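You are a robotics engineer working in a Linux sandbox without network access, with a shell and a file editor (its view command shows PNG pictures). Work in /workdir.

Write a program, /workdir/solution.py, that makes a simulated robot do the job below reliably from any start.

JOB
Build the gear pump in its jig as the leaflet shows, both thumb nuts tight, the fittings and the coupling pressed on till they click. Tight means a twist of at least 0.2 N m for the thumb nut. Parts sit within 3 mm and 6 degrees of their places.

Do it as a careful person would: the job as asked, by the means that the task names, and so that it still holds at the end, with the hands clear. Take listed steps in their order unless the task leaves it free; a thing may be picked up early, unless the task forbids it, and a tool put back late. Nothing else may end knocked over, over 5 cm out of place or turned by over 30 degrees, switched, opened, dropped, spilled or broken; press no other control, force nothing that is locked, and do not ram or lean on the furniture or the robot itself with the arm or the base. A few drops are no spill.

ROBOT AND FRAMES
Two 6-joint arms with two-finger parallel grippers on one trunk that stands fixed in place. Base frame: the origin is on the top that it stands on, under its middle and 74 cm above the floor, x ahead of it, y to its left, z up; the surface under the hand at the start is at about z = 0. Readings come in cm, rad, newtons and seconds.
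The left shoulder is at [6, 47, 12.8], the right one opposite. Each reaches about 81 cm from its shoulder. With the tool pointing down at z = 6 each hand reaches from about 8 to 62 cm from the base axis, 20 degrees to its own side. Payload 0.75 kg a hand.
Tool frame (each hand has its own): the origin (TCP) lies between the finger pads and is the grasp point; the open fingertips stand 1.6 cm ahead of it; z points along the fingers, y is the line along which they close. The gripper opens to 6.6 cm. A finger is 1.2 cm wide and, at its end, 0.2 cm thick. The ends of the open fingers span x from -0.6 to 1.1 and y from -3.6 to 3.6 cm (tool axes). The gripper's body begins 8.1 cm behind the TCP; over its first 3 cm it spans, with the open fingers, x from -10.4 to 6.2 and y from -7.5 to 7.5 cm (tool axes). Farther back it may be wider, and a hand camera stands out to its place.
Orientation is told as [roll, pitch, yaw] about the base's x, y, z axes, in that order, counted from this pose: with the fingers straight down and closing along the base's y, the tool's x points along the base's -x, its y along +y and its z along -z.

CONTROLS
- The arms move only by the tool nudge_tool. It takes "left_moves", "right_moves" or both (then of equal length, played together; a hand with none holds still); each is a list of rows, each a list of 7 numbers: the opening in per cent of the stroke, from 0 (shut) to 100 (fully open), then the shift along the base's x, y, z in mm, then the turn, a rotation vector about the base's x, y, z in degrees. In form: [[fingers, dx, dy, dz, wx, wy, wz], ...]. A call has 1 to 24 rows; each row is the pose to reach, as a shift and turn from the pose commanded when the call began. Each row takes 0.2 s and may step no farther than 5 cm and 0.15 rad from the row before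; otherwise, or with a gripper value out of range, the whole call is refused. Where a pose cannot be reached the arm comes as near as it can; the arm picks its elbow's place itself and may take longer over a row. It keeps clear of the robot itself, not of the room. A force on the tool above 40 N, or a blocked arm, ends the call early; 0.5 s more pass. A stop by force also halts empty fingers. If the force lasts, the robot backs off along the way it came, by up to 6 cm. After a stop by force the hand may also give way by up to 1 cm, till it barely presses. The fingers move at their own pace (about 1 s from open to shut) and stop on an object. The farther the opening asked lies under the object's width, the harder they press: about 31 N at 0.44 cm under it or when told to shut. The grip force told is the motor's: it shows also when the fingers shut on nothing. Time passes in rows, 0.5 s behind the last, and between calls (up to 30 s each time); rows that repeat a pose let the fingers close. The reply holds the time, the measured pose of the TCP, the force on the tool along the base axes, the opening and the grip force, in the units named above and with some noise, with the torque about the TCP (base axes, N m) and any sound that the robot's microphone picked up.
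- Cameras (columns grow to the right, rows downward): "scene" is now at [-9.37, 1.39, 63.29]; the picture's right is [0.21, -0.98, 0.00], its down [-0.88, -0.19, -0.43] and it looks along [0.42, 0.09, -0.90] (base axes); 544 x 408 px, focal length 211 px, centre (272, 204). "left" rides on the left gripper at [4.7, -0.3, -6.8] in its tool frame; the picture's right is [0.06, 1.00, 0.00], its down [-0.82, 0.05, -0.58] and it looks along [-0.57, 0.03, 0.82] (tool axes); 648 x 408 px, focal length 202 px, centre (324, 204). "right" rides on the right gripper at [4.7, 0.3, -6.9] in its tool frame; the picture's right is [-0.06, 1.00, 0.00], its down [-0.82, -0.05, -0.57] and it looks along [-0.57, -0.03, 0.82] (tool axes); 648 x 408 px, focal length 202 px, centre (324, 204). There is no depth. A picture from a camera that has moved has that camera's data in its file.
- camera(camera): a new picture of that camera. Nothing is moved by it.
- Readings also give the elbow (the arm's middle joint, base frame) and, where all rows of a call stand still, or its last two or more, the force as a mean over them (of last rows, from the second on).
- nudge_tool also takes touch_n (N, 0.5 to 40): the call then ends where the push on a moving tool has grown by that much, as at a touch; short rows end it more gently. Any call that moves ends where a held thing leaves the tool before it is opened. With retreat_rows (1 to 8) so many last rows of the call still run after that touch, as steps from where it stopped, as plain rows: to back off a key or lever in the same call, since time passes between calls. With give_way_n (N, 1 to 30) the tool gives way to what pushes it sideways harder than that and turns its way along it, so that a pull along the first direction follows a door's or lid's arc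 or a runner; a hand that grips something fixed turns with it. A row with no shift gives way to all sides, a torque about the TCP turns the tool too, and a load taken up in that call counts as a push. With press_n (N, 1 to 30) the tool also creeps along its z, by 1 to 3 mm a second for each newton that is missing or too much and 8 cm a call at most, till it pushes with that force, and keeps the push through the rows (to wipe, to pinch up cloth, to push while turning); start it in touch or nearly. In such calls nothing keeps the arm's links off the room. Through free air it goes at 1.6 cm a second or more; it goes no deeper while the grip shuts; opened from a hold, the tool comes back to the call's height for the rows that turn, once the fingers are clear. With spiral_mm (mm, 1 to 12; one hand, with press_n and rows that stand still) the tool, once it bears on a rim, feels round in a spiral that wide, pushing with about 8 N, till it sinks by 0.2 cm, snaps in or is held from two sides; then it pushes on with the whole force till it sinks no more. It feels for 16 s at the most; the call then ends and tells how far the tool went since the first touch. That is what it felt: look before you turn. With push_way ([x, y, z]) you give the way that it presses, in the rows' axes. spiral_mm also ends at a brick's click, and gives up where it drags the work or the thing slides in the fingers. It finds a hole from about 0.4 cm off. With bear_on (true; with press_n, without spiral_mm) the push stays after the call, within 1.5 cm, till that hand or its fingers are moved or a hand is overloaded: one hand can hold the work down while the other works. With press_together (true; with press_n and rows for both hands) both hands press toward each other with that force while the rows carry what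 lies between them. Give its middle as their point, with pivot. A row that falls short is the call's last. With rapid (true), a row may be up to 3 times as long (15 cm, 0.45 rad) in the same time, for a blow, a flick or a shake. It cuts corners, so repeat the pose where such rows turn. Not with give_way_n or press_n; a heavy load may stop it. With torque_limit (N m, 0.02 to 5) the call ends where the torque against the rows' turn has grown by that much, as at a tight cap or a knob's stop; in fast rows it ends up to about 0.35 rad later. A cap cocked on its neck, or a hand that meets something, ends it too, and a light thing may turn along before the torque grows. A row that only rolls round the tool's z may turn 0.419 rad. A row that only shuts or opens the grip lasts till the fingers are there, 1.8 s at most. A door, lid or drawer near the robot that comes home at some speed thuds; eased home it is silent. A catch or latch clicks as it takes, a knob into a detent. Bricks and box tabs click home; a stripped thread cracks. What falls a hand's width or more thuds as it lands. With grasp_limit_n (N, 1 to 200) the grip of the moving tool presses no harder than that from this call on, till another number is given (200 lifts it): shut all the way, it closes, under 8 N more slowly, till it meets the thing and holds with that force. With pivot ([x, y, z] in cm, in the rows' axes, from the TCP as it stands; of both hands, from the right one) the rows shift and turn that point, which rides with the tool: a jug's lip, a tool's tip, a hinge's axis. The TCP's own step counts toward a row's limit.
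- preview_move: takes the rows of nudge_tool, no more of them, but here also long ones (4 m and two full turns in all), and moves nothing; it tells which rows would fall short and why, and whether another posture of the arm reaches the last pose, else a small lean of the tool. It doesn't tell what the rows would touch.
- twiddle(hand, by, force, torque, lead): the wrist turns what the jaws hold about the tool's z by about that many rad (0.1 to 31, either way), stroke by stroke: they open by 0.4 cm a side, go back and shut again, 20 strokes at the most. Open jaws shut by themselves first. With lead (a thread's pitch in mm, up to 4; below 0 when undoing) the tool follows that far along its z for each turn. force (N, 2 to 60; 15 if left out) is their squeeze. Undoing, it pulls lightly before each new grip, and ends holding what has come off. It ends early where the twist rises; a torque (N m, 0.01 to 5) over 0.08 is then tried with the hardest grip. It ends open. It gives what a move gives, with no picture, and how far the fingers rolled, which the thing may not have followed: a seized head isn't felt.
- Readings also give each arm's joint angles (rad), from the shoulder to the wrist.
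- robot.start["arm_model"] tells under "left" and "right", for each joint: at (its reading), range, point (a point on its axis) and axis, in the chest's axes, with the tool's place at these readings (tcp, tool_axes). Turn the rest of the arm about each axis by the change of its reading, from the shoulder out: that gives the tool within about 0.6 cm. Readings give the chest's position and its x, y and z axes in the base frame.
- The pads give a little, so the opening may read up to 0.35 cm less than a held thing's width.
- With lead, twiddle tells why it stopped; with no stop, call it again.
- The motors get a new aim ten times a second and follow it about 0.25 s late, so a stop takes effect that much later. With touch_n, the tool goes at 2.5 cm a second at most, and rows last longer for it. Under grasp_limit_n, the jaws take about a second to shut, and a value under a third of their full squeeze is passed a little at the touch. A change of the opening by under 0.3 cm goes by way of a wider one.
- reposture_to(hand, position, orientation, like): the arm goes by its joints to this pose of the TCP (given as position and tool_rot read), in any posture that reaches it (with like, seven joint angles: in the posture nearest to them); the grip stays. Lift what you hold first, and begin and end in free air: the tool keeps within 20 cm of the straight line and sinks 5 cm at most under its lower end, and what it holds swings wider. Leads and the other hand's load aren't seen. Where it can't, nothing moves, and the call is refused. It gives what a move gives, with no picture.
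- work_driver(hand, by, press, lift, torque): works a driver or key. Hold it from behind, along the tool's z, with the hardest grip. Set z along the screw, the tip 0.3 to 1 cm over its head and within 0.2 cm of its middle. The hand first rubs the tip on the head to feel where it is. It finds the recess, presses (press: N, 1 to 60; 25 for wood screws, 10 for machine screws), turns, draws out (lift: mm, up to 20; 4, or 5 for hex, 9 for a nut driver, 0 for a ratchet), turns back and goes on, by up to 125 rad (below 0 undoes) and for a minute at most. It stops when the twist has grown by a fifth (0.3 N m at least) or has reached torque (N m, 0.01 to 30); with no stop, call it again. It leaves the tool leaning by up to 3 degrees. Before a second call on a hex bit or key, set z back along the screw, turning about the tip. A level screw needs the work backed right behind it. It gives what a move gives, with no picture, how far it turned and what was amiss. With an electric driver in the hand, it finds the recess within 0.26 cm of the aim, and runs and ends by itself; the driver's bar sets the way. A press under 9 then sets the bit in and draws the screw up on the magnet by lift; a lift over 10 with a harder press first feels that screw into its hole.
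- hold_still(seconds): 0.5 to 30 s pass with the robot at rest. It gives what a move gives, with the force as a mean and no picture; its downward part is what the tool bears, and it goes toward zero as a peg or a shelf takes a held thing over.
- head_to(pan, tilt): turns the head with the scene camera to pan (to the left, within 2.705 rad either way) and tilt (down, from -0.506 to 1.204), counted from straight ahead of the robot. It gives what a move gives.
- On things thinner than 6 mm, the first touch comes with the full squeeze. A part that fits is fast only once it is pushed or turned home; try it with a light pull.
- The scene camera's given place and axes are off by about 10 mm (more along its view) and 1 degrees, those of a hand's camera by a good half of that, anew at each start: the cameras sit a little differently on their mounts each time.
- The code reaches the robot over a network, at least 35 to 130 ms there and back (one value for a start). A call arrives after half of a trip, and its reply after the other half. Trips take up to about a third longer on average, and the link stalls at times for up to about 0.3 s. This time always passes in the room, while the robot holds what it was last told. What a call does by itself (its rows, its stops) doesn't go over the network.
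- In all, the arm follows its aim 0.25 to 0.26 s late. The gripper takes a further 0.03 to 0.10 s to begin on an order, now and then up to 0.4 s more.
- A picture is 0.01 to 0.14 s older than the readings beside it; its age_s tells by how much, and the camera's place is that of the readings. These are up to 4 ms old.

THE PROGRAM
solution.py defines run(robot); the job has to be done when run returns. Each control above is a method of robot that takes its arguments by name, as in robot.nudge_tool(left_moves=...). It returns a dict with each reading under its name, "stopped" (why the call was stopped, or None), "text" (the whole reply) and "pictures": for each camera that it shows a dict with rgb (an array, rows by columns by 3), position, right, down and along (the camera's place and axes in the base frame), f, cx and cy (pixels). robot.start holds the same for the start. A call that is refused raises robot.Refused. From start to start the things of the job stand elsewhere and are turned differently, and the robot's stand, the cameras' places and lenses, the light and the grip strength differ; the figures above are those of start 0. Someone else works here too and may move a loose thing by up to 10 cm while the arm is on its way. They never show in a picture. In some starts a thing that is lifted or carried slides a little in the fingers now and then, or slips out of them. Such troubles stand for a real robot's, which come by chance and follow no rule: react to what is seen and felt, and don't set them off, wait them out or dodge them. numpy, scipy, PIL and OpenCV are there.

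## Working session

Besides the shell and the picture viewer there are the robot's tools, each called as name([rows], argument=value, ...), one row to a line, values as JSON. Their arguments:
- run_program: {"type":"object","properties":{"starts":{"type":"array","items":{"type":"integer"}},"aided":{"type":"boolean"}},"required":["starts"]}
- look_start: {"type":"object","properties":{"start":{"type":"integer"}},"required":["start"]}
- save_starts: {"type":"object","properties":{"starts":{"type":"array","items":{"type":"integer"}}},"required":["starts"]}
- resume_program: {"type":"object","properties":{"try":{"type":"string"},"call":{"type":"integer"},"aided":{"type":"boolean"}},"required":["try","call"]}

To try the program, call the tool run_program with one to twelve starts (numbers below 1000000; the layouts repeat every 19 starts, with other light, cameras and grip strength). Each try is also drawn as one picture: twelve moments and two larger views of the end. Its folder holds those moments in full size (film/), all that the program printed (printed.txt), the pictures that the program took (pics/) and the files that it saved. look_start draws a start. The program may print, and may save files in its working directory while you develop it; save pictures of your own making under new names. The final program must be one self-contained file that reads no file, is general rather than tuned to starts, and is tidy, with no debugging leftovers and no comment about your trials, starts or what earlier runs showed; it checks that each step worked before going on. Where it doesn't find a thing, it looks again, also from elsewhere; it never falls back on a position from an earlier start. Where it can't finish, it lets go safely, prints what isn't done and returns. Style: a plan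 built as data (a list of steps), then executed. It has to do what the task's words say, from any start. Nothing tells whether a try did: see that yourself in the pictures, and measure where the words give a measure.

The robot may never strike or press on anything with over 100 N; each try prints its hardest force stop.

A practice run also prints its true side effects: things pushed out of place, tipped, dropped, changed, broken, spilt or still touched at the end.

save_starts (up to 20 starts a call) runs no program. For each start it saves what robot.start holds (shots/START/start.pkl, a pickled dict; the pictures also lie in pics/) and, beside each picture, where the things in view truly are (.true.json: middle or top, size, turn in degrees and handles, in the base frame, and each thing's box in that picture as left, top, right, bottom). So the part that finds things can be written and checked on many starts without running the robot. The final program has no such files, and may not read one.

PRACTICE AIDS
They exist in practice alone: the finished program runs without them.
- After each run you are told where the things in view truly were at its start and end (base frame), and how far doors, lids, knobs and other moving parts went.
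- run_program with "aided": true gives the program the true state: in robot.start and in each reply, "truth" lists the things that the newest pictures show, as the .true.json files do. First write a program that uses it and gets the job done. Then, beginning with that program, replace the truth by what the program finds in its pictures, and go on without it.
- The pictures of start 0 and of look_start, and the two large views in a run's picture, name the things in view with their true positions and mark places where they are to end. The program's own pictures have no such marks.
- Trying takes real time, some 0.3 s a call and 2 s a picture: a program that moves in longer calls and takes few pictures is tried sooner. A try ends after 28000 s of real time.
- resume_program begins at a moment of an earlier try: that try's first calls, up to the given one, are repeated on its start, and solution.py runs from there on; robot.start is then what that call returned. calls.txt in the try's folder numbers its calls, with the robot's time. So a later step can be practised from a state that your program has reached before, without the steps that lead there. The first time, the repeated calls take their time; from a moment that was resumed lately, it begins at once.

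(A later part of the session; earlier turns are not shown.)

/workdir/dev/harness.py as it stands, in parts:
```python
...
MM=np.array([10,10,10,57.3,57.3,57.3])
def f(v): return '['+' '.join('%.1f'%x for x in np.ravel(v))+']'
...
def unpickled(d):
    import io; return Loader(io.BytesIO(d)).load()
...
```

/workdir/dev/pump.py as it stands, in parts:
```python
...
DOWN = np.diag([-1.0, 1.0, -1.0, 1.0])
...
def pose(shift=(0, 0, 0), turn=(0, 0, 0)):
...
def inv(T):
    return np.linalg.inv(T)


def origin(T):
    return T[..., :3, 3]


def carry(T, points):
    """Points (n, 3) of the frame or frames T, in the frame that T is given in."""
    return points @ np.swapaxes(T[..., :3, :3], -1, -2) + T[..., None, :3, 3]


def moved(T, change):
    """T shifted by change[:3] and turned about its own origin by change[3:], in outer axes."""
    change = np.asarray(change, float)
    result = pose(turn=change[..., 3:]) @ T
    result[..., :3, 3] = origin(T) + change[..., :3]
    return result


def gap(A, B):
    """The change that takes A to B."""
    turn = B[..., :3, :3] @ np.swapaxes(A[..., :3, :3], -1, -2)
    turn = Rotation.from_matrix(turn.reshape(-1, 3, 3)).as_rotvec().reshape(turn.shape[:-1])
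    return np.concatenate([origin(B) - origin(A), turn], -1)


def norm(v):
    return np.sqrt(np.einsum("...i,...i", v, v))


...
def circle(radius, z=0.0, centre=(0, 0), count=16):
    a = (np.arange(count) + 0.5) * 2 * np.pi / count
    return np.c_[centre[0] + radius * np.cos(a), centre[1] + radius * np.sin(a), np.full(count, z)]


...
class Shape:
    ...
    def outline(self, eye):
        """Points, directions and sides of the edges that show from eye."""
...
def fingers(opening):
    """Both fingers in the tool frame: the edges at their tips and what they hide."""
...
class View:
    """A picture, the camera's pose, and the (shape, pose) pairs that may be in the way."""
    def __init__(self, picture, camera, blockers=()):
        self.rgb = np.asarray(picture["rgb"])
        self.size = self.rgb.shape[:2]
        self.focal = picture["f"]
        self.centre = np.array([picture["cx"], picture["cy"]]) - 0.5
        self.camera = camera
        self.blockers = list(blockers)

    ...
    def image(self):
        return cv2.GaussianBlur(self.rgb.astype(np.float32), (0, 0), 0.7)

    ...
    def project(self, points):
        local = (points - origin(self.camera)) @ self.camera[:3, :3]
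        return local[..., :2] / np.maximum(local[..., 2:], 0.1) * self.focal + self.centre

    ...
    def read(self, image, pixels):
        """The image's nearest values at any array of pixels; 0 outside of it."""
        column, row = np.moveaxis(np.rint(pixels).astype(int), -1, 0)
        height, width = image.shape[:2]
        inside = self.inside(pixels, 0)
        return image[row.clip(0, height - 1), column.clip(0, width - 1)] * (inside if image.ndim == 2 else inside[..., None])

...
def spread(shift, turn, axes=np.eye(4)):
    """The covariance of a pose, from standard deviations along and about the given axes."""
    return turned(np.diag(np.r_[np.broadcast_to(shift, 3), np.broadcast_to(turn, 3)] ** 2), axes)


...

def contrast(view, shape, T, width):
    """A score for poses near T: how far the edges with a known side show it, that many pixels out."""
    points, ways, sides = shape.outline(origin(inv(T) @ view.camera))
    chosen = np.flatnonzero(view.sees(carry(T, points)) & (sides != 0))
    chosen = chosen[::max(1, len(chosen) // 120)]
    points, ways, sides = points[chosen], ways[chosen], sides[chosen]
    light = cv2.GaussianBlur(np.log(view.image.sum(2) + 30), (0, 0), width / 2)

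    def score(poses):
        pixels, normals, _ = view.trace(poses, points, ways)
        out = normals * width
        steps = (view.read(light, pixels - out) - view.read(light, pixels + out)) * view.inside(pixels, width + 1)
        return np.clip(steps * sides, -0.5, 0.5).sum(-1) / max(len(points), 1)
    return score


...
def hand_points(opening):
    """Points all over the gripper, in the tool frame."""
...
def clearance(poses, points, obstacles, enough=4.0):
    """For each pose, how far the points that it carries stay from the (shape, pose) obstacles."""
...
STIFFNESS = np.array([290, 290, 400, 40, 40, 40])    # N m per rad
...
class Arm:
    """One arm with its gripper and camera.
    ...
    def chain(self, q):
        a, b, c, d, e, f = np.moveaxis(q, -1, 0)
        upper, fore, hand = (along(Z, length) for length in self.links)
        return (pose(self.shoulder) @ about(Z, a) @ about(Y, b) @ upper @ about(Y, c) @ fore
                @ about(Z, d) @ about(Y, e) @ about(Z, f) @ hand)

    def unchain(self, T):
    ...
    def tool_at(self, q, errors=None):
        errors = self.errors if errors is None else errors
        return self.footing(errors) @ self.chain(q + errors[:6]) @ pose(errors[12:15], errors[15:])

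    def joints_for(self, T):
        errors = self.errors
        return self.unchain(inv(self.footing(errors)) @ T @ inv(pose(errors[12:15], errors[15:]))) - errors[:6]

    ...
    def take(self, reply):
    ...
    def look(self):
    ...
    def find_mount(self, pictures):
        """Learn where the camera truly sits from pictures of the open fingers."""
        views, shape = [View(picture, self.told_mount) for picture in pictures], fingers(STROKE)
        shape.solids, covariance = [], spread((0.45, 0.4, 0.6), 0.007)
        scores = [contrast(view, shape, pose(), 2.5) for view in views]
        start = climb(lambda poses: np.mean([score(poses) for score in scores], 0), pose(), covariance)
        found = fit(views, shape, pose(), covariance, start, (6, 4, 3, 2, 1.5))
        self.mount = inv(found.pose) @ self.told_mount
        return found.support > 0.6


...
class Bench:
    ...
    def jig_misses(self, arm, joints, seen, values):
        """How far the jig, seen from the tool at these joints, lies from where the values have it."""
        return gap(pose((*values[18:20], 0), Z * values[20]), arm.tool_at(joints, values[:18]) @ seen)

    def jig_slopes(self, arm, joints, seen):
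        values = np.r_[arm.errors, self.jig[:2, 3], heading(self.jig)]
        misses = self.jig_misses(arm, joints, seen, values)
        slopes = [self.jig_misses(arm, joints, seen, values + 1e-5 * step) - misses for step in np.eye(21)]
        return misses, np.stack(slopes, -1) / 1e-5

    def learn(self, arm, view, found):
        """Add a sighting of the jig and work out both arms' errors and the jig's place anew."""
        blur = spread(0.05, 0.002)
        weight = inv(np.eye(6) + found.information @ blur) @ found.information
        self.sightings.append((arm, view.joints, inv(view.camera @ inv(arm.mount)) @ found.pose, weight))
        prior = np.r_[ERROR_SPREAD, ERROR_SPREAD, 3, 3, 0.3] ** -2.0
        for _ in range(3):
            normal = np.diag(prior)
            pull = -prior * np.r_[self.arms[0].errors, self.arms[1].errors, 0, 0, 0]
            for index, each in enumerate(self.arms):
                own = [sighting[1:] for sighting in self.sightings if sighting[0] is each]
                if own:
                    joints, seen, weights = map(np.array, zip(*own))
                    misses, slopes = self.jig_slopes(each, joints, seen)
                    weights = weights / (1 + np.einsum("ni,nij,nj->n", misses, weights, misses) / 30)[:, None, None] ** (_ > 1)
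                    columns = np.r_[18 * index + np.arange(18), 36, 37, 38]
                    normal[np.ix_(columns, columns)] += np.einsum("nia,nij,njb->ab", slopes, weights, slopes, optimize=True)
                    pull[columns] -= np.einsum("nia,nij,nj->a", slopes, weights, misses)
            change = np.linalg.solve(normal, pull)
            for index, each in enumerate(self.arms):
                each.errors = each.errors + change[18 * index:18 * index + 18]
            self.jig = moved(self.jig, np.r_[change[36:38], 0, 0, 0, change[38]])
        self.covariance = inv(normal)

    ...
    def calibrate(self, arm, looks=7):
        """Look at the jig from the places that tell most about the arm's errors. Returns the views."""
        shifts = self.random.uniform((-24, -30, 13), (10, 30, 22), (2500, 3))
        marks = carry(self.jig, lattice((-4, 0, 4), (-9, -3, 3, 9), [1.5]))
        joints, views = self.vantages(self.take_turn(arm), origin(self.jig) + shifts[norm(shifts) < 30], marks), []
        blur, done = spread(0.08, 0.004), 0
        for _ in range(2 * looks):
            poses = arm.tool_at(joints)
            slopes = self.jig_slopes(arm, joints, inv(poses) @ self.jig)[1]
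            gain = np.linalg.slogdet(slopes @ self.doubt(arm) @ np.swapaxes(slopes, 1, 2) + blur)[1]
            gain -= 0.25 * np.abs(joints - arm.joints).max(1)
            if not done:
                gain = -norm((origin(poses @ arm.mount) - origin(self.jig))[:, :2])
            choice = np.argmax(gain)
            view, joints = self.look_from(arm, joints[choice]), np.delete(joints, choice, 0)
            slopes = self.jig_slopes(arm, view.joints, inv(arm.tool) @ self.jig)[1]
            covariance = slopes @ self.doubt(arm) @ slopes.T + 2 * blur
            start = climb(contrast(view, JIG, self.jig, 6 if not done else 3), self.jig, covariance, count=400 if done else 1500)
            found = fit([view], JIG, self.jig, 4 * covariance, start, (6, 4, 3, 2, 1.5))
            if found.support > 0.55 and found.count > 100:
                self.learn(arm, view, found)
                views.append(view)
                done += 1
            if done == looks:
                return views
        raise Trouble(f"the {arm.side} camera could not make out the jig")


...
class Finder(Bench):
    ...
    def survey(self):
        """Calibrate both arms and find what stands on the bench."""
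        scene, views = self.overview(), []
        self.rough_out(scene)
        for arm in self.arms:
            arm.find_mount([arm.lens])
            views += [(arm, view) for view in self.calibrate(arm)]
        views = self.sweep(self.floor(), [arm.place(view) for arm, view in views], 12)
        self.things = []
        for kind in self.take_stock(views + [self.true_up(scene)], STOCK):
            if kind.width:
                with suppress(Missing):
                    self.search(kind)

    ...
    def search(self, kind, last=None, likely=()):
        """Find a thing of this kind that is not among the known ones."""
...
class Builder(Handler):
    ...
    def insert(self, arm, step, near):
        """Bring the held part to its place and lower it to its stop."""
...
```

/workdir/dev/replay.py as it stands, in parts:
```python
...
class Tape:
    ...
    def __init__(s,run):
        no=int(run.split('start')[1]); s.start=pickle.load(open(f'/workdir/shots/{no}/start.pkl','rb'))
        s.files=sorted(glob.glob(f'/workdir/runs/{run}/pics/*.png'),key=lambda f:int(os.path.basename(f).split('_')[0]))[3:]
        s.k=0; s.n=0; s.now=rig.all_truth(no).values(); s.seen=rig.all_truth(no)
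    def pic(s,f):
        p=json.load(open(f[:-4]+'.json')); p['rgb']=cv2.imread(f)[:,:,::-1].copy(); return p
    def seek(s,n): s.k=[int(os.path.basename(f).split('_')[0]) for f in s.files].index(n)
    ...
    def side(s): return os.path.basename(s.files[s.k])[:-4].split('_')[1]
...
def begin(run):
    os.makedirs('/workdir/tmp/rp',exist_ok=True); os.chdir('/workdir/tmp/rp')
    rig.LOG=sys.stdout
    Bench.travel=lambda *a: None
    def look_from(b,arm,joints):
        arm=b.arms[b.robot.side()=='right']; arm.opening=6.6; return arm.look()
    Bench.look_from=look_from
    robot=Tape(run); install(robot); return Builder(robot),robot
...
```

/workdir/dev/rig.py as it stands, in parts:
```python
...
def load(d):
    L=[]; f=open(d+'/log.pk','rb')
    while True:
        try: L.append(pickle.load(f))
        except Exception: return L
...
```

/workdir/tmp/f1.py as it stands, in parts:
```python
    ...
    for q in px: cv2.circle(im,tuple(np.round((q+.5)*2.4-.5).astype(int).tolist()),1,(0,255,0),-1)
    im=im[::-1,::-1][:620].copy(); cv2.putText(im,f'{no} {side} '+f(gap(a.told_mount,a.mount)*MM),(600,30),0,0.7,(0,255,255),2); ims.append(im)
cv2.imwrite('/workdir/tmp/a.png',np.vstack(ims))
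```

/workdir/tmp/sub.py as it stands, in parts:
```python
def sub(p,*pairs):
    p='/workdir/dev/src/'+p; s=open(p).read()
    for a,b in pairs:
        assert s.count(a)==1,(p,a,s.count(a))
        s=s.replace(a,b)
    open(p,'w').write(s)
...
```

```bash
cd /workdir; grep -H "force on the tool" runs/*/dbg.txt | cut -c1-330; ./py - <<'E'
import sys; sys.path.insert(0,'/workdir/dev')
import rig,glob
for d in sorted(glob.glob('/workdir/runs/0[012]*/log.pk')):
    L=rig.load(d[:-7])
    for i,(n,kw,r,t) in enumerate(L):
        if 'force on' in str(r.get('stopped')):
            s='left' if 'left' in r['stopped'] else 'right'
            print(d,i,n,{k:v for k,v in kw.items() if 'moves' not in k},r['stopped'],L[i-1][2].get(s+'_position'),r[s+'_position'],r['t']-L[i-1][2].get('t',0))
E
```

```text
runs/012_start16/dbg.txt:9 [  0.3  -0.3  -0.4   0.7  -0.0  -0.3] defl [ 10.6  66.5  16.7 -29.2 -73.8  28.5] F [ -2.1  -4.5  -1.2] [  2.2  -2.2   0.6] stopped in row 2 (right hand): the force on the tool passed its limit at 46 N (the readings are from after the stop); the commanded pose is now the measured one
runs/012_start16/dbg.txt:11 [  4.3  10.3   2.1   3.6  -1.8  -0.0] defl [ 17.7 155.5  18.4 -26.8 -98.7   9.0] F [ -1.7  -2.4   2.6] [  1.0  -2.1  -0.5] stopped in row 2 (right hand): the force on the tool passed its limit at 46 N (the readings are from after the stop); the commanded pose is now the measured one
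runs/019_start16/dbg.txt:  c393 ! {'stopped': 'stopped in row 21 (right hand): the force on the tool passed its limit at 40 N (the readings are from after the stop); the commanded pose is now the measured one', 'stopped in row 21 (right hand)': 'the force on the tool passed its limit at 40 N (the readings are from after the stop
runs/019_start16/dbg.txt:393 back foot [21.2 -6.7 -14.2] roll [0.4] F [-1.4, -4.4, -2.0] [0.15, -0.18, -0.04] 3.48 stopped in row 21 (right hand): the force on the tool passed its limit at 40 N (the readings are from after the stop); the commanded pose is now the measured one
runs/019_start16/dbg.txt:  c408 ! {'stopped': 'stopped in row 12 (right hand): the force on the tool passed its limit at 40 N (the readings are from after the stop); the commanded pose is now the measured one', 'stopped in row 12 (right hand)': 'the force on the tool passed its limit at 40 N (the readings are from after the stop
runs/019_start16/dbg.txt:408 fwd foot [3.0 16.3 -11.2] roll [-1.4] F [2.2, 5.2, 1.1] [0.27, -0.05, -0.04] 0.0 stopped in row 12 (right hand): the force on the tool passed its limit at 40 N (the readings are from after the stop); the commanded pose is now the measured one
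runs/030_start71/dbg.txt:  c379 ! {'stopped': 'stopped in row 4 (left hand): the force on the tool passed its limit at 40 N (the readings are from after the stop); the commanded pose is now the measured o
/workdir/runs/012_start16/log.pk 29 nudge_tool {} stopped in row 2 (right hand): the force on the tool passed its limit at 46 N (the readings are from after the stop); the commanded pose is now the measured one [26.92, -8.97, 4.48] [26.91, -8.98, 4.48] 1.0
/workdir/runs/012_start16/log.pk 51 nudge_tool {} stopped in row 2 (right hand): the force on the tool passed its limit at 46 N (the readings are from after the stop); the commanded pose is now the measured one [27.03, -8.61, 4.54] [27.03, -8.56, 4.53] 1.0999999999999943
/workdir/runs/019_start16/log.pk 39 nudge_tool {} stopped in row 21 (right hand): the force on the tool passed its limit at 40 N (the readings are from after the stop); the commanded pose is now the measured one [28.98, -2.33, 7.82] [29.02, -1.47, 7.76] 4.699999999999932
/workdir/runs/019_start16/log.pk 54 nudge_tool {'torque_limit': 0.25} stopped in row 12 (right hand): the force on the tool passed its limit at 40 N (the readings are from after the stop); the commanded pose is now the measured one [26.66, 0.22, 8.16] [27.33, 0.74, 8.02] 4.0
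```

```bash
cd /workdir; cat > tmp/n2.py <<'E'
import sys; sys.path.insert(0,'/workdir/dev')
from harness import *
d='/workdir/runs/'+sys.argv[1]; a,b=map(int,sys.argv[2].split('-')); side=sys.argv[3]
L=rig.load(d)
class R: start=pickle.load(open(f'/workdir/shots/{sys.argv[1].split("start")[1]}/start.pkl','rb'))
arm=Arm(R,side); print(arm.links)
cmd=None
for i,(n,kw,r,t) in enumerate(L[:b]):
    if side+'_position' not in r: continue
    arm.take(r)
    if n=='reposture_to' and kw['hand']==side or cmd is None:
        cmd=pose(kw.get('position',r[side+'_position'])); cmd[:3,:3]=Rotation.from_euler('xyz',kw.get('orientation',r[side+'_tool_rot'])).as_matrix(); cmd=cmd@DOWN
    if side+'_moves' in kw:
        row=np.array(kw[side+'_moves'][-1]); cmd=moved(cmd,np.r_[row[1:4]/10,np.radians(row[4:])])
        if r['stopped']: cmd=arm.told
    if i>=a and n=='nudge_tool':
        q=arm.joints; aim=arm.unchain(cmd)
        J=gap(arm.chain(q),arm.chain(q+1e-5*np.eye(6)))/1e-5; J[:,:3]/=100
        tau=J@np.r_[r[side+'_wrist_force'],r[side+'_ft_torque']]
        print(i,'ROLL' if 'torque_limit' in kw else 'back' if 'rapid' in kw else '    ',np.round(q[1:3],4),'lead',np.round(1000*(aim-q),1),'K*lead',np.round(STIFFNESS*(aim-q),1)[:3],'tau',np.round(tau,1),'F %.0f'%norm(np.array(r[side+'_wrist_force'])))
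E
./py tmp/n2.py 035_start88 236-330 right
```

```text
[30.59 30.   19.97]
237      [1.02 0.49] lead [ -3.  -32.    6.5   0.7 -10.4   2.8] K*lead [-0.9 -9.3  2.6] tau [ 0.1  1.   0.5  0.1 -0.  -0. ] F 2
238      [1.01 0.56] lead [  3.5 -39.4  -7.2  -1.5  -0.2  -2.6] K*lead [  1.  -11.4  -2.9] tau [ 0.1 -1.1 -4.3  0.  -4.   0. ] F 21
241      [1.01 0.56] lead [  2.7 -38.4  -9.   -1.5   0.6  -2.9] K*lead [  0.8 -11.1  -3.6] tau [-0.5  1.8  1.1 -0.2  0.1 -0. ] F 4
242      [1.01 0.56] lead [  2.9 -41.6   0.4  -4.5  -5.6  -2.4] K*lead [  0.8 -12.1   0.2] tau [-0.3  1.4  0.3 -0.  -0.5 -0. ] F 3
243      [1.   0.58] lead [  2.6 -49.1  -3.3  -1.8   0.6   0.1] K*lead [  0.8 -14.3  -1.3] tau [-0.1 -1.6 -5.7  0.  -5.1  0.1] F 27
244      [1.   0.59] lead [  2.6 -47.3   4.3  -1.8  -7.3   4.2] K*lead [  0.8 -13.7   1.7] tau [-0.7 -2.5 -5.9 -0.3 -4.8 -0. ] F 26
245      [1.   0.59] lead [  2.7 -43.3   6.8  -1.8 -11.    3.9] K*lead [  0.8 -12.5   2.7] tau [ 0.2 -4.1 -6.1 -0.  -4.1 -0.1] F 23
246      [0.99 0.6 ] lead [  2.3 -38.7   8.3  -0.7 -13.2   3.1] K*lead [  0.7 -11.2   3.3] tau [-0.3 -3.3 -4.8 -0.2 -3.1 -0. ] F 18
247      [0.99 0.61] lead [  2.7 -35.2  11.6  -1.6 -17.2   3.1] K*lead [  0.8 -10.2   4.6] tau [-0.  -5.6 -6.3 -0.1 -3.3 -0. ] F 21
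248      [0.98 0.62] lead [  2.1 -27.7   7.8   0.5 -14.3   1.8] K*lead [ 0.6 -8.   3.1] tau [-0.  -2.  -1.8  0.  -0.6 -0. ] F 6
249      [0.98 0.62] lead [  2.2 -49.1  -3.8  -1.8   1.   -0.3] K*lead [  0.6 -14.2  -1.5] tau [-0.2 -0.1 -2.1 -0.2 -2.3  0. ] F 11
250 ROLL [0.98 0.62] lead [  1.9 -46.6   2.6  -1.8  -7.8   8. ] K*lead [  0.6 -13.5   1. ] tau [-0.2  2.5  2.1 -0.   0.7  0. ] F 7
252      [0.98 0.62] lead [  2.2 -46.1   4.4  -2.8  -7.5   3.3] K*lead [  0.6 -13.4   1.7] tau [-0.  -1.4 -4.4 -0.1 -3.7 -0. ] F 20
253 back [0.98 0.62] lead [  2.1 -44.1   0.   -2.9  -8.4  -5.4] K*lead [  0.6 -12.8   0. ] tau [ 0.   0.8 -0.8  0.1 -1.3  0. ] F 7
255      [0.99 0.62] lead [ 2.3 -9.7 -4.4 -0.2 -3.5 -3. ] K*lead [ 0.7 -2.8 -1.7] tau [-0.6  1.9  4.7 -0.1  3.7 -0. ] F 20
256      [1.02 0.56] lead [  3.3  -0.7 -21.   -0.5  10.9   1.9] K*lead [ 0.9 -0.2 -8.4] tau [-0.6  2.8  5.2 -0.1  4.  -0. ] F 21
257      [1.03 0.55] lead [ 2.  -7.5 -8.5  2.2  0.9  1.2] K*lead [ 0.6 -2.2 -3.4] tau [-0.4  0.7  3.9  0.1  3.9 -0. ] F 21
258 ROLL [1.03 0.54] lead [  2.5 -13.5   0.4  -0.4  -6.7   7.7] K*lead [ 0.7 -3.9  0.1] tau [-0.4  0.6  4.   0.1  4.  -0.1] F 22
259 ROLL [1.04 0.54] lead [  2.7 -15.1   1.7  -1.   -6.6   4.1] K*lead [ 0.8 -4.4  0.7] tau [-0.4  0.2  2.2  0.   2.3 -0. ] F 12
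261      [1.04 0.54] lead [  2.  -15.    1.5   0.7  -6.    0.4] K*lead [ 0.6 -4.3  0.6] tau [-0.4  0.9  2.2 -0.1  2.   0. ] F 10
262 back [1.04 0.54] lead [  1.7 -15.4  -6.1  -0.2  -0.1  -7.9] K*lead [ 0.5 -4.5 -2.4] tau [-0.4  1.5  3.2 -0.   2.7  0. ] F 14
264      [1.04 0.54] lead [  1.9 -16.3   0.9   0.1  -5.7   1.7] K*lead [ 0.6 -4.7  0.3] tau [ 0.  -2.3 -1.6 -0.  -0.3  0. ] F 5
265 ROLL [1.04 0.54] lead [  1.3 -17.    1.    1.4  -4.8   4.4] K*lead [ 0.4 -4.9  0.4] tau [-0.5  0.5  2.8  0.1  2.7 -0. ] F 15
266 ROLL [1.04 0.54] lead [  1.6 -16.7  -1.3  -0.2  -3.5   9.8] K*lead [ 0.5 -4.8 -0.5] tau [-0.1 -1.6 -1.6 -0.1 -0.8 -0. ] F 6
268      [1.04 0.54] lead [  1.7 -17.2  -0.1  -0.4  -4.7   2.9] K*lead [ 0.5 -5.  -0. ] tau [ 0.2  1.7  3.3  0.1  2.5 -0. ] F 14
269 back [1.04 0.54] lead [  1.2 -16.8  -0.2   1.6  -2.6 -15.2] K*lead [ 0.3 -4.9 -0.1] tau [-0.1 -2.3 -2.6 -0.2 -1.4 -0. ] F 9
271      [1.04 0.54] lead [  1.  -15.7  -2.8   2.   -0.2  -1.5] K*lead [ 0.3 -4.6 -1.1] tau [-0.2 -1.6 -1.  -0.1 -0.1 -0. ] F 3
272 ROLL [1.04 0.54] lead [  0.  -17.8  -1.    1.7  -5.3  10.2] K*lead [ 0.  -5.2 -0.4] tau [-0.2  0.8  4.3 -0.   4.2 -0. ] F 23
273 ROLL [1.04 0.54] lead [ -0.7 -19.6   1.    2.6  -5.2   6.7] K*lead [-0.2 -5.7  0.4] tau [-0.3 -1.  -0.9 -0.1 -0.3 -0. ] F 4
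275      [1.04 0.54] lead [ -0.  -19.7  -1.1   0.7  -2.   -0.9] K*lead [-0.  -5.7 -0.4] tau [ 0.7 -0.3 -0.1  0.3  0.1 -0. ] F 1
276 back [1.04 0.54] lead [ -0.3 -19.   -1.9   0.7  -1.1 -10.7] K*lead [-0.1 -5.5 -0.8] tau [-0.4 -1.2 -1.5 -0.1 -0.8 -0. ] F 6
278      [1.04 0.54] lead [ -0.3 -19.5  -6.6  -2.2   2.5  -0.7] K*lead [-0.1 -5.7 -2.6] tau [-0.1 -2.  -3.2 -0.  -2.3  0. ] F 13
279      [1.04 0.54] lead [ -1.2 -20.3  -6.    0.6   1.6  -1.6] K*lead [-0.3 -5.9 -2.4] tau [ 0.4 -0.   0.7  0.2  0.7 -0. ] F 5
280 ROLL [1.05 0.53] lead [  0.2 -25.2   2.2  -2.6  -7.3   7.7] K*lead [ 0.1 -7.3  0.9] tau [-0.5  0.7  2.8  0.1  2.7 -0. ] F 15
281 ROLL [1.04 0.54] lead [  1.1 -20.6  -7.3  -2.5  -0.1   7.2] K*lead [ 0.3 -6.  -2.9] tau [-0.3  1.   2.5  0.1  2.1 -0.1] F 12
283      [1.04 0.55] lead [  1.2 -20.3  -8.1  -2.6   0.3   4.3] K*lead [ 0.4 -5.9 -3.3] tau [-0.1 -0.2 -0.7  0.  -0.6  0.1] F 4
284 back [1.04 0.54] lead [  1.3 -21.4  -5.9  -0.9  -1.7   3.1] K*lead [ 0.4 -6.2 -2.4] tau [-0.4  2.2  3.6 -0.1  2.6  0. ] F 15
286      [1.04 0.54] lead [  1.3 -20.1  -9.3  -0.9  -3.2   3.3] K*lead [ 0.4 -5.8 -3.7] tau [0.6 1.6 2.7 0.4 2.1 0. ] F 11
287      [1.04 0.54] lead [  0.7 -20.4  -8.6  -1.9  -3.2   2.6] K*lead [ 0.2 -5.9 -3.4] tau [0.4 0.3 1.6 0.3 1.6 0. ] F 9
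288 ROLL [1.05 0.53] lead [  1.3 -24.1  -3.1  -1.4  -4.7  11.6] K*lead [ 0.4 -7.  -1.3] tau [ 0.1  0.1  0.8  0.1  1.  -0. ] F 4
289 ROLL [1.05 0.53] lead [  0.7 -25.7  -1.2   0.2  -5.6  11.3] K*lead [ 0.2 -7.4 -0.5] tau [ 0.1  0.1  1.6  0.   1.7 -0.1] F 9
291      [1.05 0.53] lead [  1.2 -27.2   3.7  -0.8  -7.6   2.9] K*lead [ 0.3 -7.9  1.5] tau [-0.3  2.5  4.   0.   3.  -0. ] F 16
292 back [1.05 0.53] lead [  1.4 -26.9   2.6   0.2  -4.4 -10.6] K*lead [ 0.4 -7.8  1.1] tau [-0.  -2.3 -3.1  0.  -2.   0. ] F 12
294      [1.05 0.55] lead [  2.6 -24.2 -15.6   0.1   8.2  -1.2] K*lead [ 0.7 -7.  -6.2] tau [-0.2 -1.7 -3.4 -0.1 -2.7 -0. ] F 15
295      [1.05 0.53] lead [  3.3 -25.4  -4.5  -0.7  -1.8   7.8] K*lead [ 1.  -7.4 -1.8] tau [ 0.3 -0.9 -1.7 -0.1 -1.3 -0. ] F 8
296      [1.05 0.53] lead [  3.4 -26.   -3.5  -1.   -2.7   1. ] K*lead [ 1.  -7.5 -1.4] tau [-1.  -0.2 -0.5 -0.3 -0.4 -0. ] F 3
297 ROLL [1.05 0.53] lead [  1.6 -26.7  -3.8   1.4  -2.7  11.3] K*lead [ 0.5 -7.8 -1.5] tau [-0.2 -0.1 -1.1  0.  -1.1 -0. ] F 6
298 ROLL [1.05 0.53] lead [  0.9 -29.5   0.7  -0.5  -5.5   7.3] K*lead [ 0.3 -8.5  0.3] tau [-0.1 -0.2 -1.2  0.  -1.2 -0.1] F 7
300      [1.05 0.53] lead [  1.1 -29.6   2.2  -0.9  -7.4  -0.4] K*lead [ 0.3 -8.6  0.9] tau [-0.4  2.5  3.5 -0.   2.4 -0. ] F 14
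301 back [1.05 0.53] lead [  0.8 -28.1  -3.    1.2  -1.3  -8.6] K*lead [ 0.2 -8.1 -1.2] tau [-0.   0.  -0.4  0.  -0.5 -0. ] F 2
303      [1.05 0.53] lead [  0.7 -27.5  -3.8   1.5  -0.7  -1.7] K*lead [ 0.2 -8.  -1.5] tau [ 0.2 -0.1 -1.4  0.1 -1.5  0.1] F 8
304 ROLL [1.05 0.53] lead [0. 0. 0. 0. 0. 0.] K*lead [0. 0. 0.] tau [-0.3 -2.9 -3.6 -0.1 -2.2  0.2] F 13
306      [1.05 0.53] lead [ 0.   0.1 -0.6  0.3  0.8 36. ] K*lead [ 0.   0.  -0.2] tau [ 0.2 -1.8 -2.2 -0.  -1.3 -0.2] F 8
307      [1.05 0.53] lead [ 0.1  1.5 -3.2  0.2  3.1 40.9] K*lead [ 0.   0.4 -1.3] tau [ 0.3 -3.5 -4.  -0.  -2.3 -0.2] F 14
308      [1.05 0.53] lead [ 0.3  0.5 -0.4  2.4 -1.1 41.2] K*lead [ 0.1  0.1 -0.2] tau [ 0.1 -2.5 -2.8 -0.1 -1.5 -0.2] F 10
309      [1.05 0.53] lead [ 0.6  0.2  0.5  2.2 -1.1 42.5] K*lead [0.2 0.1 0.2] tau [-0.8  0.2  2.2 -0.3  2.2 -0.2] F 12
310      [1.05 0.53] lead [ 0.4 -0.1  1.1  3.3 -1.3 42.2] K*lead [ 0.1 -0.   0.4] tau [-0.4  0.4  1.9 -0.1  1.8 -0.3] F 10
311      [1.05 0.53] lead [ 0.3 -1.3  3.3  4.1 -3.4 46.2] K*lead [ 0.1 -0.4  1.3] tau [-0.6  0.1  0.9 -0.2  1.  -0.3] F 5
312      [1.05 0.53] lead [ 0.  -0.3  1.7  5.  -2.  45.8] K*lead [ 0.  -0.1  0.7] tau [-0.9  0.5  1.9 -0.4  1.8 -0.3] F 10
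313      [1.05 0.53] lead [-0.1  0.3  0.8  6.9 -0.9 44.6] K*lead [-0.   0.1  0.3] tau [-0.6  0.5  2.1 -0.2  2.1 -0.3] F 11
314      [1.05 0.53] lead [ 0.2 -0.4  1.4  8.9 -0.1 42.8] K*lead [ 0.  -0.1  0.6] tau [-1.   1.1  3.9 -0.3  3.6 -0.3] F 20
315      [1.05 0.53] lead [ 0.3 -1.2  2.8 10.3 -1.3 42. ] K*lead [ 0.1 -0.3  1.1] tau [-0.9  0.3  2.  -0.3  2.  -0.2] F 11
316      [1.05 0.53] lead [ 0.3 -1.1  3.6 11.5 -2.1 40. ] K*lead [ 0.1 -0.3  1.5] tau [-0.5 -2.4 -2.6 -0.2 -1.4 -0.3] F 9
317      [1.05 0.52] lead [ 0.5 -2.   5.2 14.  -3.7 21.3] K*lead [ 0.2 -0.6  2.1] tau [-1.  -0.6 -0.2 -0.3  0.1 -0.1] F 3
318      [1.05 0.53] lead [ 0.6 -1.2  3.6 14.9 -2.3 32.3] K*lead [ 0.2 -0.4  1.5] tau [-1.  -0.   0.2 -0.3  0.2 -0.2] F 3
319      [1.05 0.52] lead [ 0.4 -2.1  5.4 17.5 -4.3 31.3] K*lead [ 0.1 -0.6  2.2] tau [-0.2 -0.3  0.8 -0.   1.  -0.1] F 6
320      [1.06 0.52] lead [ 1.2 -4.4 10.1 15.1 -9.1 32.3] K*lead [ 0.4 -1.3  4.1] tau [-1.5  2.2  5.1 -0.5  4.4 -0.1] F 24
321      [1.05 0.52] lead [ 0.8 -3.7  8.3 19.5 -8.5 28.8] K*lead [ 0.2 -1.1  3.3] tau [-0.9  0.7  3.7 -0.2  3.7 -0.1] F 20
322      [1.06 0.51] lead [  1.2  -9.4  18.5  20.2 -17.3  31.7] K*lead [ 0.3 -2.7  7.4] tau [-0.5  0.6  2.1 -0.1  2.  -0.2] F 11
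323      [1.06 0.52] lead [  0.4  -7.1  14.3  23.8 -14.1  32.8] K*lead [ 0.1 -2.1  5.7] tau [-1.  -0.1  0.5 -0.3  0.6 -0.2] F 4
324      [1.06 0.51] lead [  0.5  -7.4  15.6  24.4 -15.8  32.1] K*lead [ 0.1 -2.2  6.2] tau [-1.3  2.1  4.9 -0.4  4.1 -0.2] F 23
325      [1.06 0.51] lead [ -2.6  -7.9  16.6  19.6 -19.1  20. ] K*lead [-0.8 -2.3  6.6] tau [-0.2  3.   4.4  0.   3.1 -0. ] F 18
326      [1.08 0.39] lead [-4.2  4.9 13.9 19.8 -9.9 15.2] K*lead [-1.2  1.4  5.6] tau [-0.1  0.6  2.   0.1  2.2  0. ] F 11
329      [0.81 0.99] lead [ -2.2 -47.5   1.1   2.8  -2.5   6.5] K*lead [ -0.6 -13.8   0.5] tau [ 0.4  0.  -3.6 -0.1 -3.  -0. ] F 15
```

```bash
cd /workdir; cat > tmp/n3.py <<'E'
import glob,re,numpy as np
np.set_printoptions(linewidth=220,precision=2,suppress=True)
X=[]
for d in sorted(glob.glob('/workdir/runs/03*/dbg.txt')+glob.glob('/workdir/runs/029*/dbg.txt')):
    g=None
    for l in open(d):
        m=re.search(r'shut -> (\S+) (\S+)N',l)
        if m: g=m.groups()
        if 'TIGHTEN' in l:
            w=l.split(); v=np.array([x.split(':') for x in w[2:]],float); lead=v[0,0]+0.03*np.arange(len(v))-v[:,0]
            X+=list(zip(lead[1:],v[1:,1]))
            print(d.split('/')[3],g,w[1],'lead',np.round(1000*lead[1:]).astype(int),'\n'+' '*36+'tau ',np.round(100*v[1:,1]).astype(int))
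X=np.array(X); print(np.polyfit(X[:,0],X[:,1],1),np.std(X[:,1]-np.polyval(np.polyfit(X[:,0],X[:,1],1),X[:,0])))
E
./py tmp/n3.py | tail -75
```

```text
029_start57 ('2.54', '20.2') False lead [35 41 38 39 35 30 38 33 41 25 29 33 19 18 21 20 23 25 26] 
                                    tau  [18 28 33 33 30 27 34 32 33 26 23 33  6 11 14 22 28 27 30]
029_start57 ('2.59', '19.6') False lead [32 28 35 30 29 28 27 22 31 19 17 15 14 19 21 22 24 25 23] 
                                    tau  [17 32 32 33 34 32 29 23 35 28 18 14 15 19 23 22 28 27 23]
029_start57 ('2.62', '19.9') False lead [35 40 33 34 26 27 25 29 25 21 18 18 16 15 21 25 27 30 29] 
                                    tau  [22 31 24 26 21 19 20 14 14 13 14 10  5  5 11 17 23 28 30]
029_start57 ('2.6', '20.4') True lead [30 39 48] 
                                    tau  [24 42 45]
029_start57 ('2.42', '19.4') True lead [29 28 39 32 38 25 33 34 35 37 39 43] 
                                    tau  [17 21 36 35 34 23 33 31 32 31 39 39]
029_start61 ('2.55', '24.8') True lead [31 34 41 34 37] 
                                    tau  [21 32 35 38 40]
029_start61 ('2.56', '24.9') True lead [30 33 39 37 39] 
                                    tau  [22 33 35 37 40]
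030_start69 ('2.36', '26.7') True lead [33 49 50 49 53] 
                                    tau  [12 31 33 40 40]
030_start69 ('2.56', '27.5') True lead [28 33 30 28 32 27 34 26 32 17 17 24 20 21 20 18 28 24 25] 
                                    tau  [22 31 38 31 31 31 34 24 36 11 19 30 25 32 28 21 32 32 25]
030_start70 ('2.56', '29.8') True lead [34 47 45 42 39 40 39 34 36 34 35 37 38 42 35 41 42 41 44] 
                                    tau  [ 6 28 25 23 23 22 21 18 13  6 15 15 22 22 24 30 35 37 42]
030_start70 ('2.59', '30.2') True lead [32 41 46 42] 
                                    tau  [23 36 38 37]
030_start71 ('2.59', '25.8') False lead [28 29 31 35 28 25 26 25 23 21 10 12 13  8 14 20 23 25 21] 
                                    tau  [28 35 31 31 29 26 23 24 22 19 12 16 10  5 16 16 22 25 34]
030_start71 ('2.52', '26.2') True lead [33 38 42 39 39 34 34 34 35 29 27 33 30 25 23 28 27 29 30] 
                                    tau  [18 34 39 34 32 30 29 30 40 17 17 26 26 20 19 24 28 31 29]
030_start71 ('2.57', '26.2') True lead [30 32 34 28 26 33 29 36] 
                                    tau  [22 31 37 28 33 36 38 40]
030_start72 ('2.59', '32.8') True lead [34 46] 
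                                    tau  [42 58]
030_start72 ('2.6', '33.1') True lead [32 49 50] 
                                    tau  [25 39 42]
030_start73 ('2.55', '32.7') True lead [34 45 47 46 50 49] 
                                    tau  [18 34 34 36 45 42]
030_start73 ('2.54', '32.9') True lead [36 47 37 46 49 45] 
                                    tau  [ 6 35 28 34 39 39]
030_start74 ('2.6', '28.1') True lead [35 52 55 65] 
                                    tau  [ 5 34 39 52]
030_start74 ('2.61', '28.1') True lead [38 68 76 87] 
                                    tau  [-13  29  51  62]
030_start75 ('2.57', '33.2') True lead [34 46 47] 
                                    tau  [18 38 39]
030_start75 ('2.56', '32.6') True lead [25 27 32 31 21 24 22 20 19 17 10 12  1  7 14 18 19 20 25] 
                                    tau  [28 32 30 35 29 29 26 24 24 18 19 15  6 13 17 23 31 37 43]
030_start77 ('2.62', '33.3') True lead [33 38 33 27 26 30 25 23 23 25 27 27 32 36 37 35 33 38 37] 
                                    tau  [21 27 24 19 13 14  2  7 10 18 19 26 31 33 35 35 33 43 34]
030_start77 ('2.6', '33.2') True lead [29 42 47] 
                                    tau  [21 41 47]
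030_start78 ('2.53', '32.5') True lead [33 47 49 48 56 51] 
                                    tau  [15 37 36 35 41 39]
030_start78 ('2.56', '33.2') True lead [26 29 30 31 29 25 29  9 21 29 29] 
                                    tau  [32 33 32 32 34 33 29  9 31 40 41]
030_start79 ('2.5', '33.4') True lead [32 43 40 43] 
                                    tau  [20 33 37 40]
030_start79 ('2.32', '33.3') False lead [28 38 39 42 44 37 43 43 36 30 37 31 39 29 23 18 24 25 20] 
                                    tau  [-3 23 25 34 33 28 31 28 26 20 22 21 36 20 13 19 18 22 22]
030_start79 ('2.36', '33.2') True lead [38 43 45 46 45 47 47 52] 
                                    tau  [20 22 26 31 33 33 39 43]
035_start88 ('2.62', '24.8') True lead [36 41 41 43 42 46 46 45 43 42 40 21 32 31 32 29 31 32 32] 
                                    tau  [19 19 23 26 33 34 33 30 30 23 24 12 21 16 15 15 24 23 26]
035_start88 ('2.58', '24.8') True lead [34 44 42 38 37 41 29 38 38 32 28 21 31 26 35 23 27 37 48] 
                                    tau  [25 32 29 30 31 36 13 26 39 26 20 18 24 26 32 -4 31 44 57]
035_start89 ('2.61', '21.9') False lead [21 25 28 31 28 29 27 29 31 27 21 24 21 17 18 -1 10  6 10] 
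                                    tau  [24 26 25 23 27 25 30 34 34 32 30 27 30 28 31 11 19 20 18]
035_start89 ('2.6', '21.9') True lead [29 29 23 34 42 41] 
                                    tau  [20 22 18 35 45 52]
[5.64 0.09] 0.08034742808942892
```

```bash
cd /workdir; cat > tmp/j2.py <<'E'
import sys; sys.path.insert(0,'/workdir/dev')
from replay import *
run=sys.argv[1]
b,robot=begin(run)
b=unpickled(open(f'/workdir/tmp/rp/{run}.pk','rb').read())
P=hand_points(4.5)
for n in map(int,sys.argv[2:]):
    robot.seek(n); arm=b.arms[robot.side()=='right']; v=arm.look()
    for dz in (0,-1,-2.1):
        T=pose(dz*Z)@arm.tool; w=carry(T,P); q=arm.joints_for(T)
        d=norm((w-arm.shoulder)[:,:2]); k=np.argmin(d+100*(w[:,2]>18))
        ds=norm(w-arm.shoulder); j=np.argmin(ds)
        print(n,dz,'roll %.2f'%q[5],'axis dist %.1f'%d[k],f(P[k]),'z %.1f'%w[k,2],'| shoulder %.1f'%ds[j],f(P[j]),'clear %.1f'%clearance(T[None],P,b.furniture)[0])
E
./py tmp/j2.py 031_start83 704 725 742 759 776; grep -B3 -H "out of reach" runs/0[23]*/dbg.txt | cut -c1-200
```

```text
704 0 roll -0.55 axis dist 10.2 [6.3 1.3 -5.8] z 10.8 | shoulder 10.2 [6.3 1.3 -8.5] clear 1.9
704 -1 roll -0.55 axis dist 10.2 [6.3 1.3 -5.8] z 9.8 | shoulder 10.2 [6.3 1.3 -8.5] clear 1.7
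704 -2.1 roll -0.55 axis dist 10.2 [6.3 1.3 -5.8] z 8.7 | shoulder 10.2 [6.3 1.3 -8.5] clear 1.5
725 0 roll 0.48 axis dist 10.2 [6.3 -1.3 -5.8] z 11.0 | shoulder 10.3 [6.3 -1.3 -8.5] clear 2.2
725 -1 roll 0.48 axis dist 10.2 [6.3 -1.3 -5.8] z 10.0 | shoulder 10.3 [6.3 -1.3 -8.5] clear 2.0
725 -2.1 roll 0.48 axis dist 10.2 [6.3 -1.3 -5.8] z 8.9 | shoulder 10.3 [6.3 -1.3 -8.5] clear 1.7
742 0 roll -0.58 axis dist 10.1 [6.3 1.3 -8.5] z 13.5 | shoulder 10.1 [6.3 1.3 -8.5] clear 1.8
742 -1 roll -0.58 axis dist 10.1 [6.3 1.3 -8.5] z 12.5 | shoulder 10.1 [6.3 1.3 -8.5] clear 1.7
742 -2.1 roll -0.58 axis dist 10.1 [6.3 1.3 -8.5] z 11.4 | shoulder 10.2 [6.3 1.3 -8.5] clear 1.4
759 0 roll -2.32 axis dist 8.9 [-3.2 7.5 -8.1] z 14.7 | shoulder 9.1 [-3.2 7.5 -8.1] clear 0.9
759 -1 roll -2.32 axis dist 8.9 [-3.2 7.5 -8.1] z 13.7 | shoulder 8.9 [-3.2 7.5 -8.1] clear 0.9
759 -2.1 roll -2.32 axis dist 8.9 [-3.2 7.5 -8.1] z 12.6 | shoulder 8.9 [-3.2 7.5 -8.1] clear 0.9
776 0 roll -0.09 axis dist 9.9 [6.3 1.3 -5.8] z 10.9 | shoulder 9.9 [6.3 1.3 -8.5] clear 1.9
776 -1 roll -0.09 axis dist 9.9 [6.3 1.3 -5.8] z 9.9 | shoulder 9.9 [6.3 1.3 -8.5] clear 1.9
776 -2.1 roll -0.09 axis dist 9.9 [6.3 1.3 -5.8] z 8.8 | shoulder 10.0 [6.3 1.3 -8.5] clear 1.9
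runs/026_start18/dbg.txt-  spot dowel 0.08 [26.8 -29.8 0.5] 0
runs/026_start18/dbg.txt-== c52 0 idler axle t 104 cpu 24 03:51
runs/026_start18/dbg.txt-  hold idler axle [-4.5 8.2 0.0] -> [36.2 -7.7 1.8] left 2.5 leans 22 22 yaws 165 120
runs/026_start18/dbg.txt:  c54 ! {'left hand out of reach, approached as far as the arm can': "row 18 (row 18: the arm would meet the robot's body; short by 1.2 cm and 0.035 rad)"}
runs/026_start18/dbg.txt-TROUBLE c54 the left arm was stopped on its way
runs/026_start18/dbg.txt-== c54 recover t 125 cpu 24 03:51
runs/026_start18/dbg.txt-  hold idler axle [-4.5 8.2 0.0] -> [36.2 -7.7 1.8] left 3.1 leans 22 22 yaws 165 105
runs/026_start18/dbg.txt:  c56 ! {'left hand out of reach, approached as far as the arm can': "row 2 (row 2: the arm would meet the robot's body; short by 3.0 cm and 0.07 rad)"}
--
runs/026_start4/dbg.txt-== c186 recover t 279 cpu 36 03:55
runs/026_start4/dbg.txt-  #74 c193 INSPECT drive gear at [-5.0 -6.2 3.1] -> [-3.6 -2.4 5.0] merit 0.55 sup 0.22 n75 err [-322.0 16.7 -0.0] tilt 127/0 cpu 50
runs/026_start4/dbg.txt-  spot drive gear 0.24 [-5.8 -2.5 0.0] 0
runs/026_start4/dbg.txt:  c212 ! {'right hand out of reach, approached as far as the arm can': "row 3 (row 3: the arm would meet the robot's body; short by 1.8 cm and 0.035 rad)"}
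--
runs/026_start4/dbg.txt-  spot inlet fitting 0.91 [49.0 -34.2 0.0] 0
runs/026_start4/dbg.txt-  spot outlet fitting 0.88 [40.5 -27.8 0.0] 0
runs/026_start4/dbg.txt-  spot drive gear 0.54 [-5.8 5.5 0.0] 0
runs/026_start4/dbg.txt:  c289 ! {'left hand out of reach, approached as far as the arm can': "row 19 (row 19: the arm would meet the robot's body; short by 1.6 cm and 0.017 rad)"}
--
runs/030_start71/dbg.txt-  TRUTH inlet fitting [-1.8 -0.1] z [4.8, 7.9] yaw 143.0 tilt 0
runs/030_start71/dbg.txt-== c856 13 outlet fitting t 1282 cpu 119 08:56
runs/030_start71/dbg.txt-  hold outlet fitting [-2.6 -11.7 -0.0] -> [27.9 -5.8 4.8] right 0.6 leans 0 0 yaws -60 -45
runs/030_start71/dbg.txt:  c857 ! {'right hand out of reach, approached as far as the arm can': "row 15 (row 15: the arm would meet the robot's body; short by 0.9 cm and 0.035 rad)"}
```

```bash
cd /workdir; cat > tmp/e1.py <<'E'
from sub import *
sub('b_vision.py',
('''        self.rgb = np.asarray(picture["rgb"])
''','''        self.picture = picture
        self.rgb = np.asarray(picture["rgb"])
'''),
('''def contrast(view, shape, T, width):
    """A score for poses near T: how far the edges with a known side show it, that many pixels out."""''',
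'''def contrast(view, shape, T, width, haze=30):
    """A score for poses near T: how far the edges with a known side show it, that many pixels out.

    Differences between shades that are darker than haze count for little.
    """'''),
('np.log(view.image.sum(2) + 30)','np.log(view.image.sum(2) + haze)'))
sub('d_arm.py',
('contrast(view, shape, pose(), 2.5)','contrast(view, shape, pose(), 2.5, 400)'),
('''        self.mount = inv(found.pose) @ self.told_mount
        return found.support > 0.6
''','''        self.mount = inv(found.pose) @ self.told_mount
'''))
sub('e_bench.py',
('''        return gap(pose((*values[18:20], 0), Z * values[20]), arm.tool_at(joints, values[:18]) @ seen)''',
 '''        return gap(pose((*values[18:20], 0), Z * values[20]), arm.tool_at(joints, values[:18]) @ arm.mount @ seen)'''),
('''seen from the tool at these joints''','''seen from the camera at these joints'''),
('''        """Add a sighting of the jig and work out both arms' errors and the jig's place anew."""
''','''        """Add a sighting of the jig."""
'''),
('''inv(view.camera @ inv(arm.mount)) @ found.pose, weight))
''','''inv(view.camera) @ found.pose, weight))
        self.reckon()

    def reckon(self):
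        """Work out both arms' errors and the jig's place from all sightings."""
'''),
('''        for _ in range(3):
            normal = np.diag(prior)''','''        for wary in (False, False, True):
            normal = np.diag(prior)'''),
('** (_ > 1)','** wary'),
('''        shifts = self.random.uniform((-24, -30, 13)''','''        arm.find_mount([arm.lens])
        shifts = self.random.uniform((-24, -30, 13)'''),
('''self.jig_slopes(arm, joints, inv(poses) @ self.jig)''','''self.jig_slopes(arm, joints, inv(poses @ arm.mount) @ self.jig)'''),
('''self.jig_slopes(arm, view.joints, inv(arm.tool) @ self.jig)''','''self.jig_slopes(arm, view.joints, inv(view.camera) @ self.jig)'''),
('''            if done == looks:
                return views''','''            if done == looks:
                arm.find_mount([arm.lens] + [view.picture for view in views])
                self.reckon()
                return views'''))
sub('f_finding.py',('''            arm.find_mount([arm.lens])
''',''))
E
cd tmp && ../py e1.py && cd .. && ./py dev/build.py && cat > tmp/m1.py <<'E'
import sys,glob; sys.path.insert(0,'/workdir/dev')
from replay import *
import pump
c0=pump.contrast
def mount(a,pics,haze):
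    pump.contrast=lambda v,s,T,w,h=30: c0(v,s,T,w,haze)
    a.find_mount(pics); return gap(a.told_mount,a.mount)*MM
for d in sorted(glob.glob('/workdir/shots/*/start.pkl'),key=lambda d:int(d.split('/')[-2])):
    no=int(d.split('/')[-2])
    class R: start=pickle.load(open(d,'rb'))
    for side in('left','right'):
        a=Arm(R,side); m=[mount(a,[a.lens],30),mount(a,[a.lens],400)]
        fs=sorted(glob.glob(f'/workdir/runs/031_start{no}/pics/*{side}.png'),key=lambda f:int(os.path.basename(f).split('_')[0]))[1:8]
        if fs: m.append(mount(a,[a.lens]+[Tape.pic(None,x) for x in fs],400))
        if fs or norm((m[0]-m[1])[:3])>0.4: print(no,side,*map(f,m),flush=True)
E
./py tmp/m1.py
```

```text
43 left [-6.0 -3.2 15.9 0.2 -0.1 -0.5] [-4.8 -1.8 12.6 0.1 -0.1 -0.1]
59 right [-4.8 -5.5 17.0 0.2 -0.2 -0.3] [-1.9 -1.7 7.0 -0.2 0.2 0.9]
60 left [-8.0 -4.2 9.0 0.0 0.2 -0.8] [-9.6 -1.6 15.5 -0.4 -0.1 -0.2]
80 left [-1.5 -4.0 3.3 0.1 -0.1 -0.5] [-1.5 -4.0 3.3 0.1 -0.1 -0.5] [-1.6 -4.4 3.8 -0.1 -0.2 -0.6]
80 right [-1.8 0.6 5.6 0.1 -0.5 -0.4] [-1.8 0.6 5.6 0.1 -0.5 -0.4] [-1.7 0.5 6.0 0.1 -0.7 -0.4]
81 left [-2.9 1.6 0.9 -0.2 0.0 -0.1] [-2.9 1.6 0.9 -0.2 0.0 -0.1] [-3.0 1.2 1.2 -0.3 0.0 -0.3]
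81 right [-2.1 1.5 7.8 0.1 0.3 0.1] [-2.1 1.5 7.8 0.1 0.3 0.1] [-2.3 1.6 8.3 0.1 0.3 0.1]
82 left [-9.3 4.8 10.3 -0.2 -0.2 0.4] [-9.3 4.8 10.3 -0.2 -0.2 0.4] [-8.0 2.9 6.1 -0.1 -0.2 -0.2]
82 right [3.7 3.7 -9.8 -0.4 0.1 0.2] [3.6 3.7 -9.9 -0.4 0.1 0.2] [3.4 3.5 -9.8 -0.5 0.3 0.2]
83 left [-9.0 0.6 10.5 -0.3 0.2 0.1] [-9.0 0.6 10.5 -0.3 0.2 0.1] [-9.1 0.3 10.8 -0.3 0.3 0.0]
83 right [0.2 -1.6 7.2 0.2 0.7 -0.2] [0.2 -1.6 7.2 0.2 0.7 -0.2] [-0.1 -1.5 7.3 0.2 1.0 -0.1]
84 left [9.5 -2.6 -7.8 -0.2 0.1 -0.0] [9.6 -2.6 -7.8 -0.2 0.1 -0.0] [9.5 -3.0 -7.7 -0.3 0.1 -0.1]
84 right [5.6 0.1 -1.6 0.1 -0.2 0.4] [5.6 0.1 -1.6 0.1 -0.1 0.4] [5.6 0.7 -1.5 0.4 -0.2 0.6]
85 left [-1.2 -0.4 -4.1 0.1 0.1 -0.0] [-1.2 -0.4 -4.1 0.1 0.1 -0.0] [-1.3 -0.4 -3.9 0.1 0.2 0.0]
85 right [5.2 3.6 3.5 0.2 -0.2 -1.3] [7.5 7.7 -4.4 -0.0 0.0 -0.0] [7.4 7.7 -4.1 -0.0 0.1 -0.0]
86 left [2.1 -7.1 -3.1 0.3 0.0 -0.5] [2.1 -7.1 -3.1 0.3 0.1 -0.5] [2.0 -7.3 -2.8 0.2 0.1 -0.5]
86 right [-7.3 -0.5 13.1 -0.3 0.4 0.7] [-7.3 -0.5 13.2 -0.3 0.4 0.7] [-7.5 -0.4 13.4 -0.2 0.5 0.7]
87 left [-0.4 -0.7 -0.1 -0.3 0.1 0.3] [-0.4 -0.7 -0.1 -0.3 0.1 0.3] [-0.5 -0.8 0.1 -0.3 0.2 0.3]
87 right [0.3 5.5 -1.2 0.1 0.1 -0.0] [0.3 5.5 -1.1 0.1 0.1 -0.0] [0.2 5.6 -1.0 0.1 0.2 -0.0]
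88 left [0.6 -2.8 -0.8 0.1 0.0 0.0] [0.6 -2.9 -0.8 0.1 0.0 0.0] [0.6 -2.9 -0.6 0.1 0.1 0.0]
88 right [0.1 2.7 0.3 0.3 0.2 0.2] [0.1 2.7 0.3 0.3 0.2 0.2] [-0.1 3.1 0.6 0.5 0.3 0.3]
89 left [-0.5 3.8 5.2 -0.4 -0.1 -0.2] [-0.6 3.8 5.2 -0.4 -0.1 -0.2] [-0.7 3.0 5.6 -0.8 -0.1 -0.5]
89 right [3.4 -1.1 -1.8 -0.2 -0.1 0.4] [3.4 -1.1 -1.8 -0.2 -0.1 0.4] [3.3 -1.4 -1.6 -0.3 -0.0 0.3]
```

```bash
cd /workdir; cat > tmp/f2.py <<'E'
import sys,glob; sys.path.insert(0,'/workdir/dev')
from replay import *
ims=[]
for arg in sys.argv[1:]:
    no,side=arg.split(':')
    class R: start=pickle.load(open(f'/workdir/shots/{no}/start.pkl','rb'))
    a=Arm(R,side); a.find_mount([a.lens]); v=View(a.lens,a.mount); sh=fingers(STROKE)
    pts=sh.outline(origin(a.mount))[0]; px=v.project(pts); r=fit([v],sh,pose(),spread(1e-4,1e-5))
    im=cv2.resize(np.uint8(255*(v.rgb[:,:,::-1]/255.)**0.6),None,fx=2.4,fy=2.4,interpolation=cv2.INTER_CUBIC)
    for q in px: cv2.circle(im,tuple(np.round((q+.5)*2.4-.5).astype(int).tolist()),1,(0,255,0),-1)
    im=im[::-1,::-1][130:600].copy(); cv2.putText(im,f'{no} {side} '+f(gap(a.told_mount,a.mount)*MM)+' %.2f'%r.support,(400,30),0,0.7,(0,255,255),2); ims.append(im)
cv2.imwrite('/workdir/tmp/a.png',np.vstack(ims))
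E
./py tmp/f2.py 43:left 59:right 60:left 82:left
```

```text
(no output)
```

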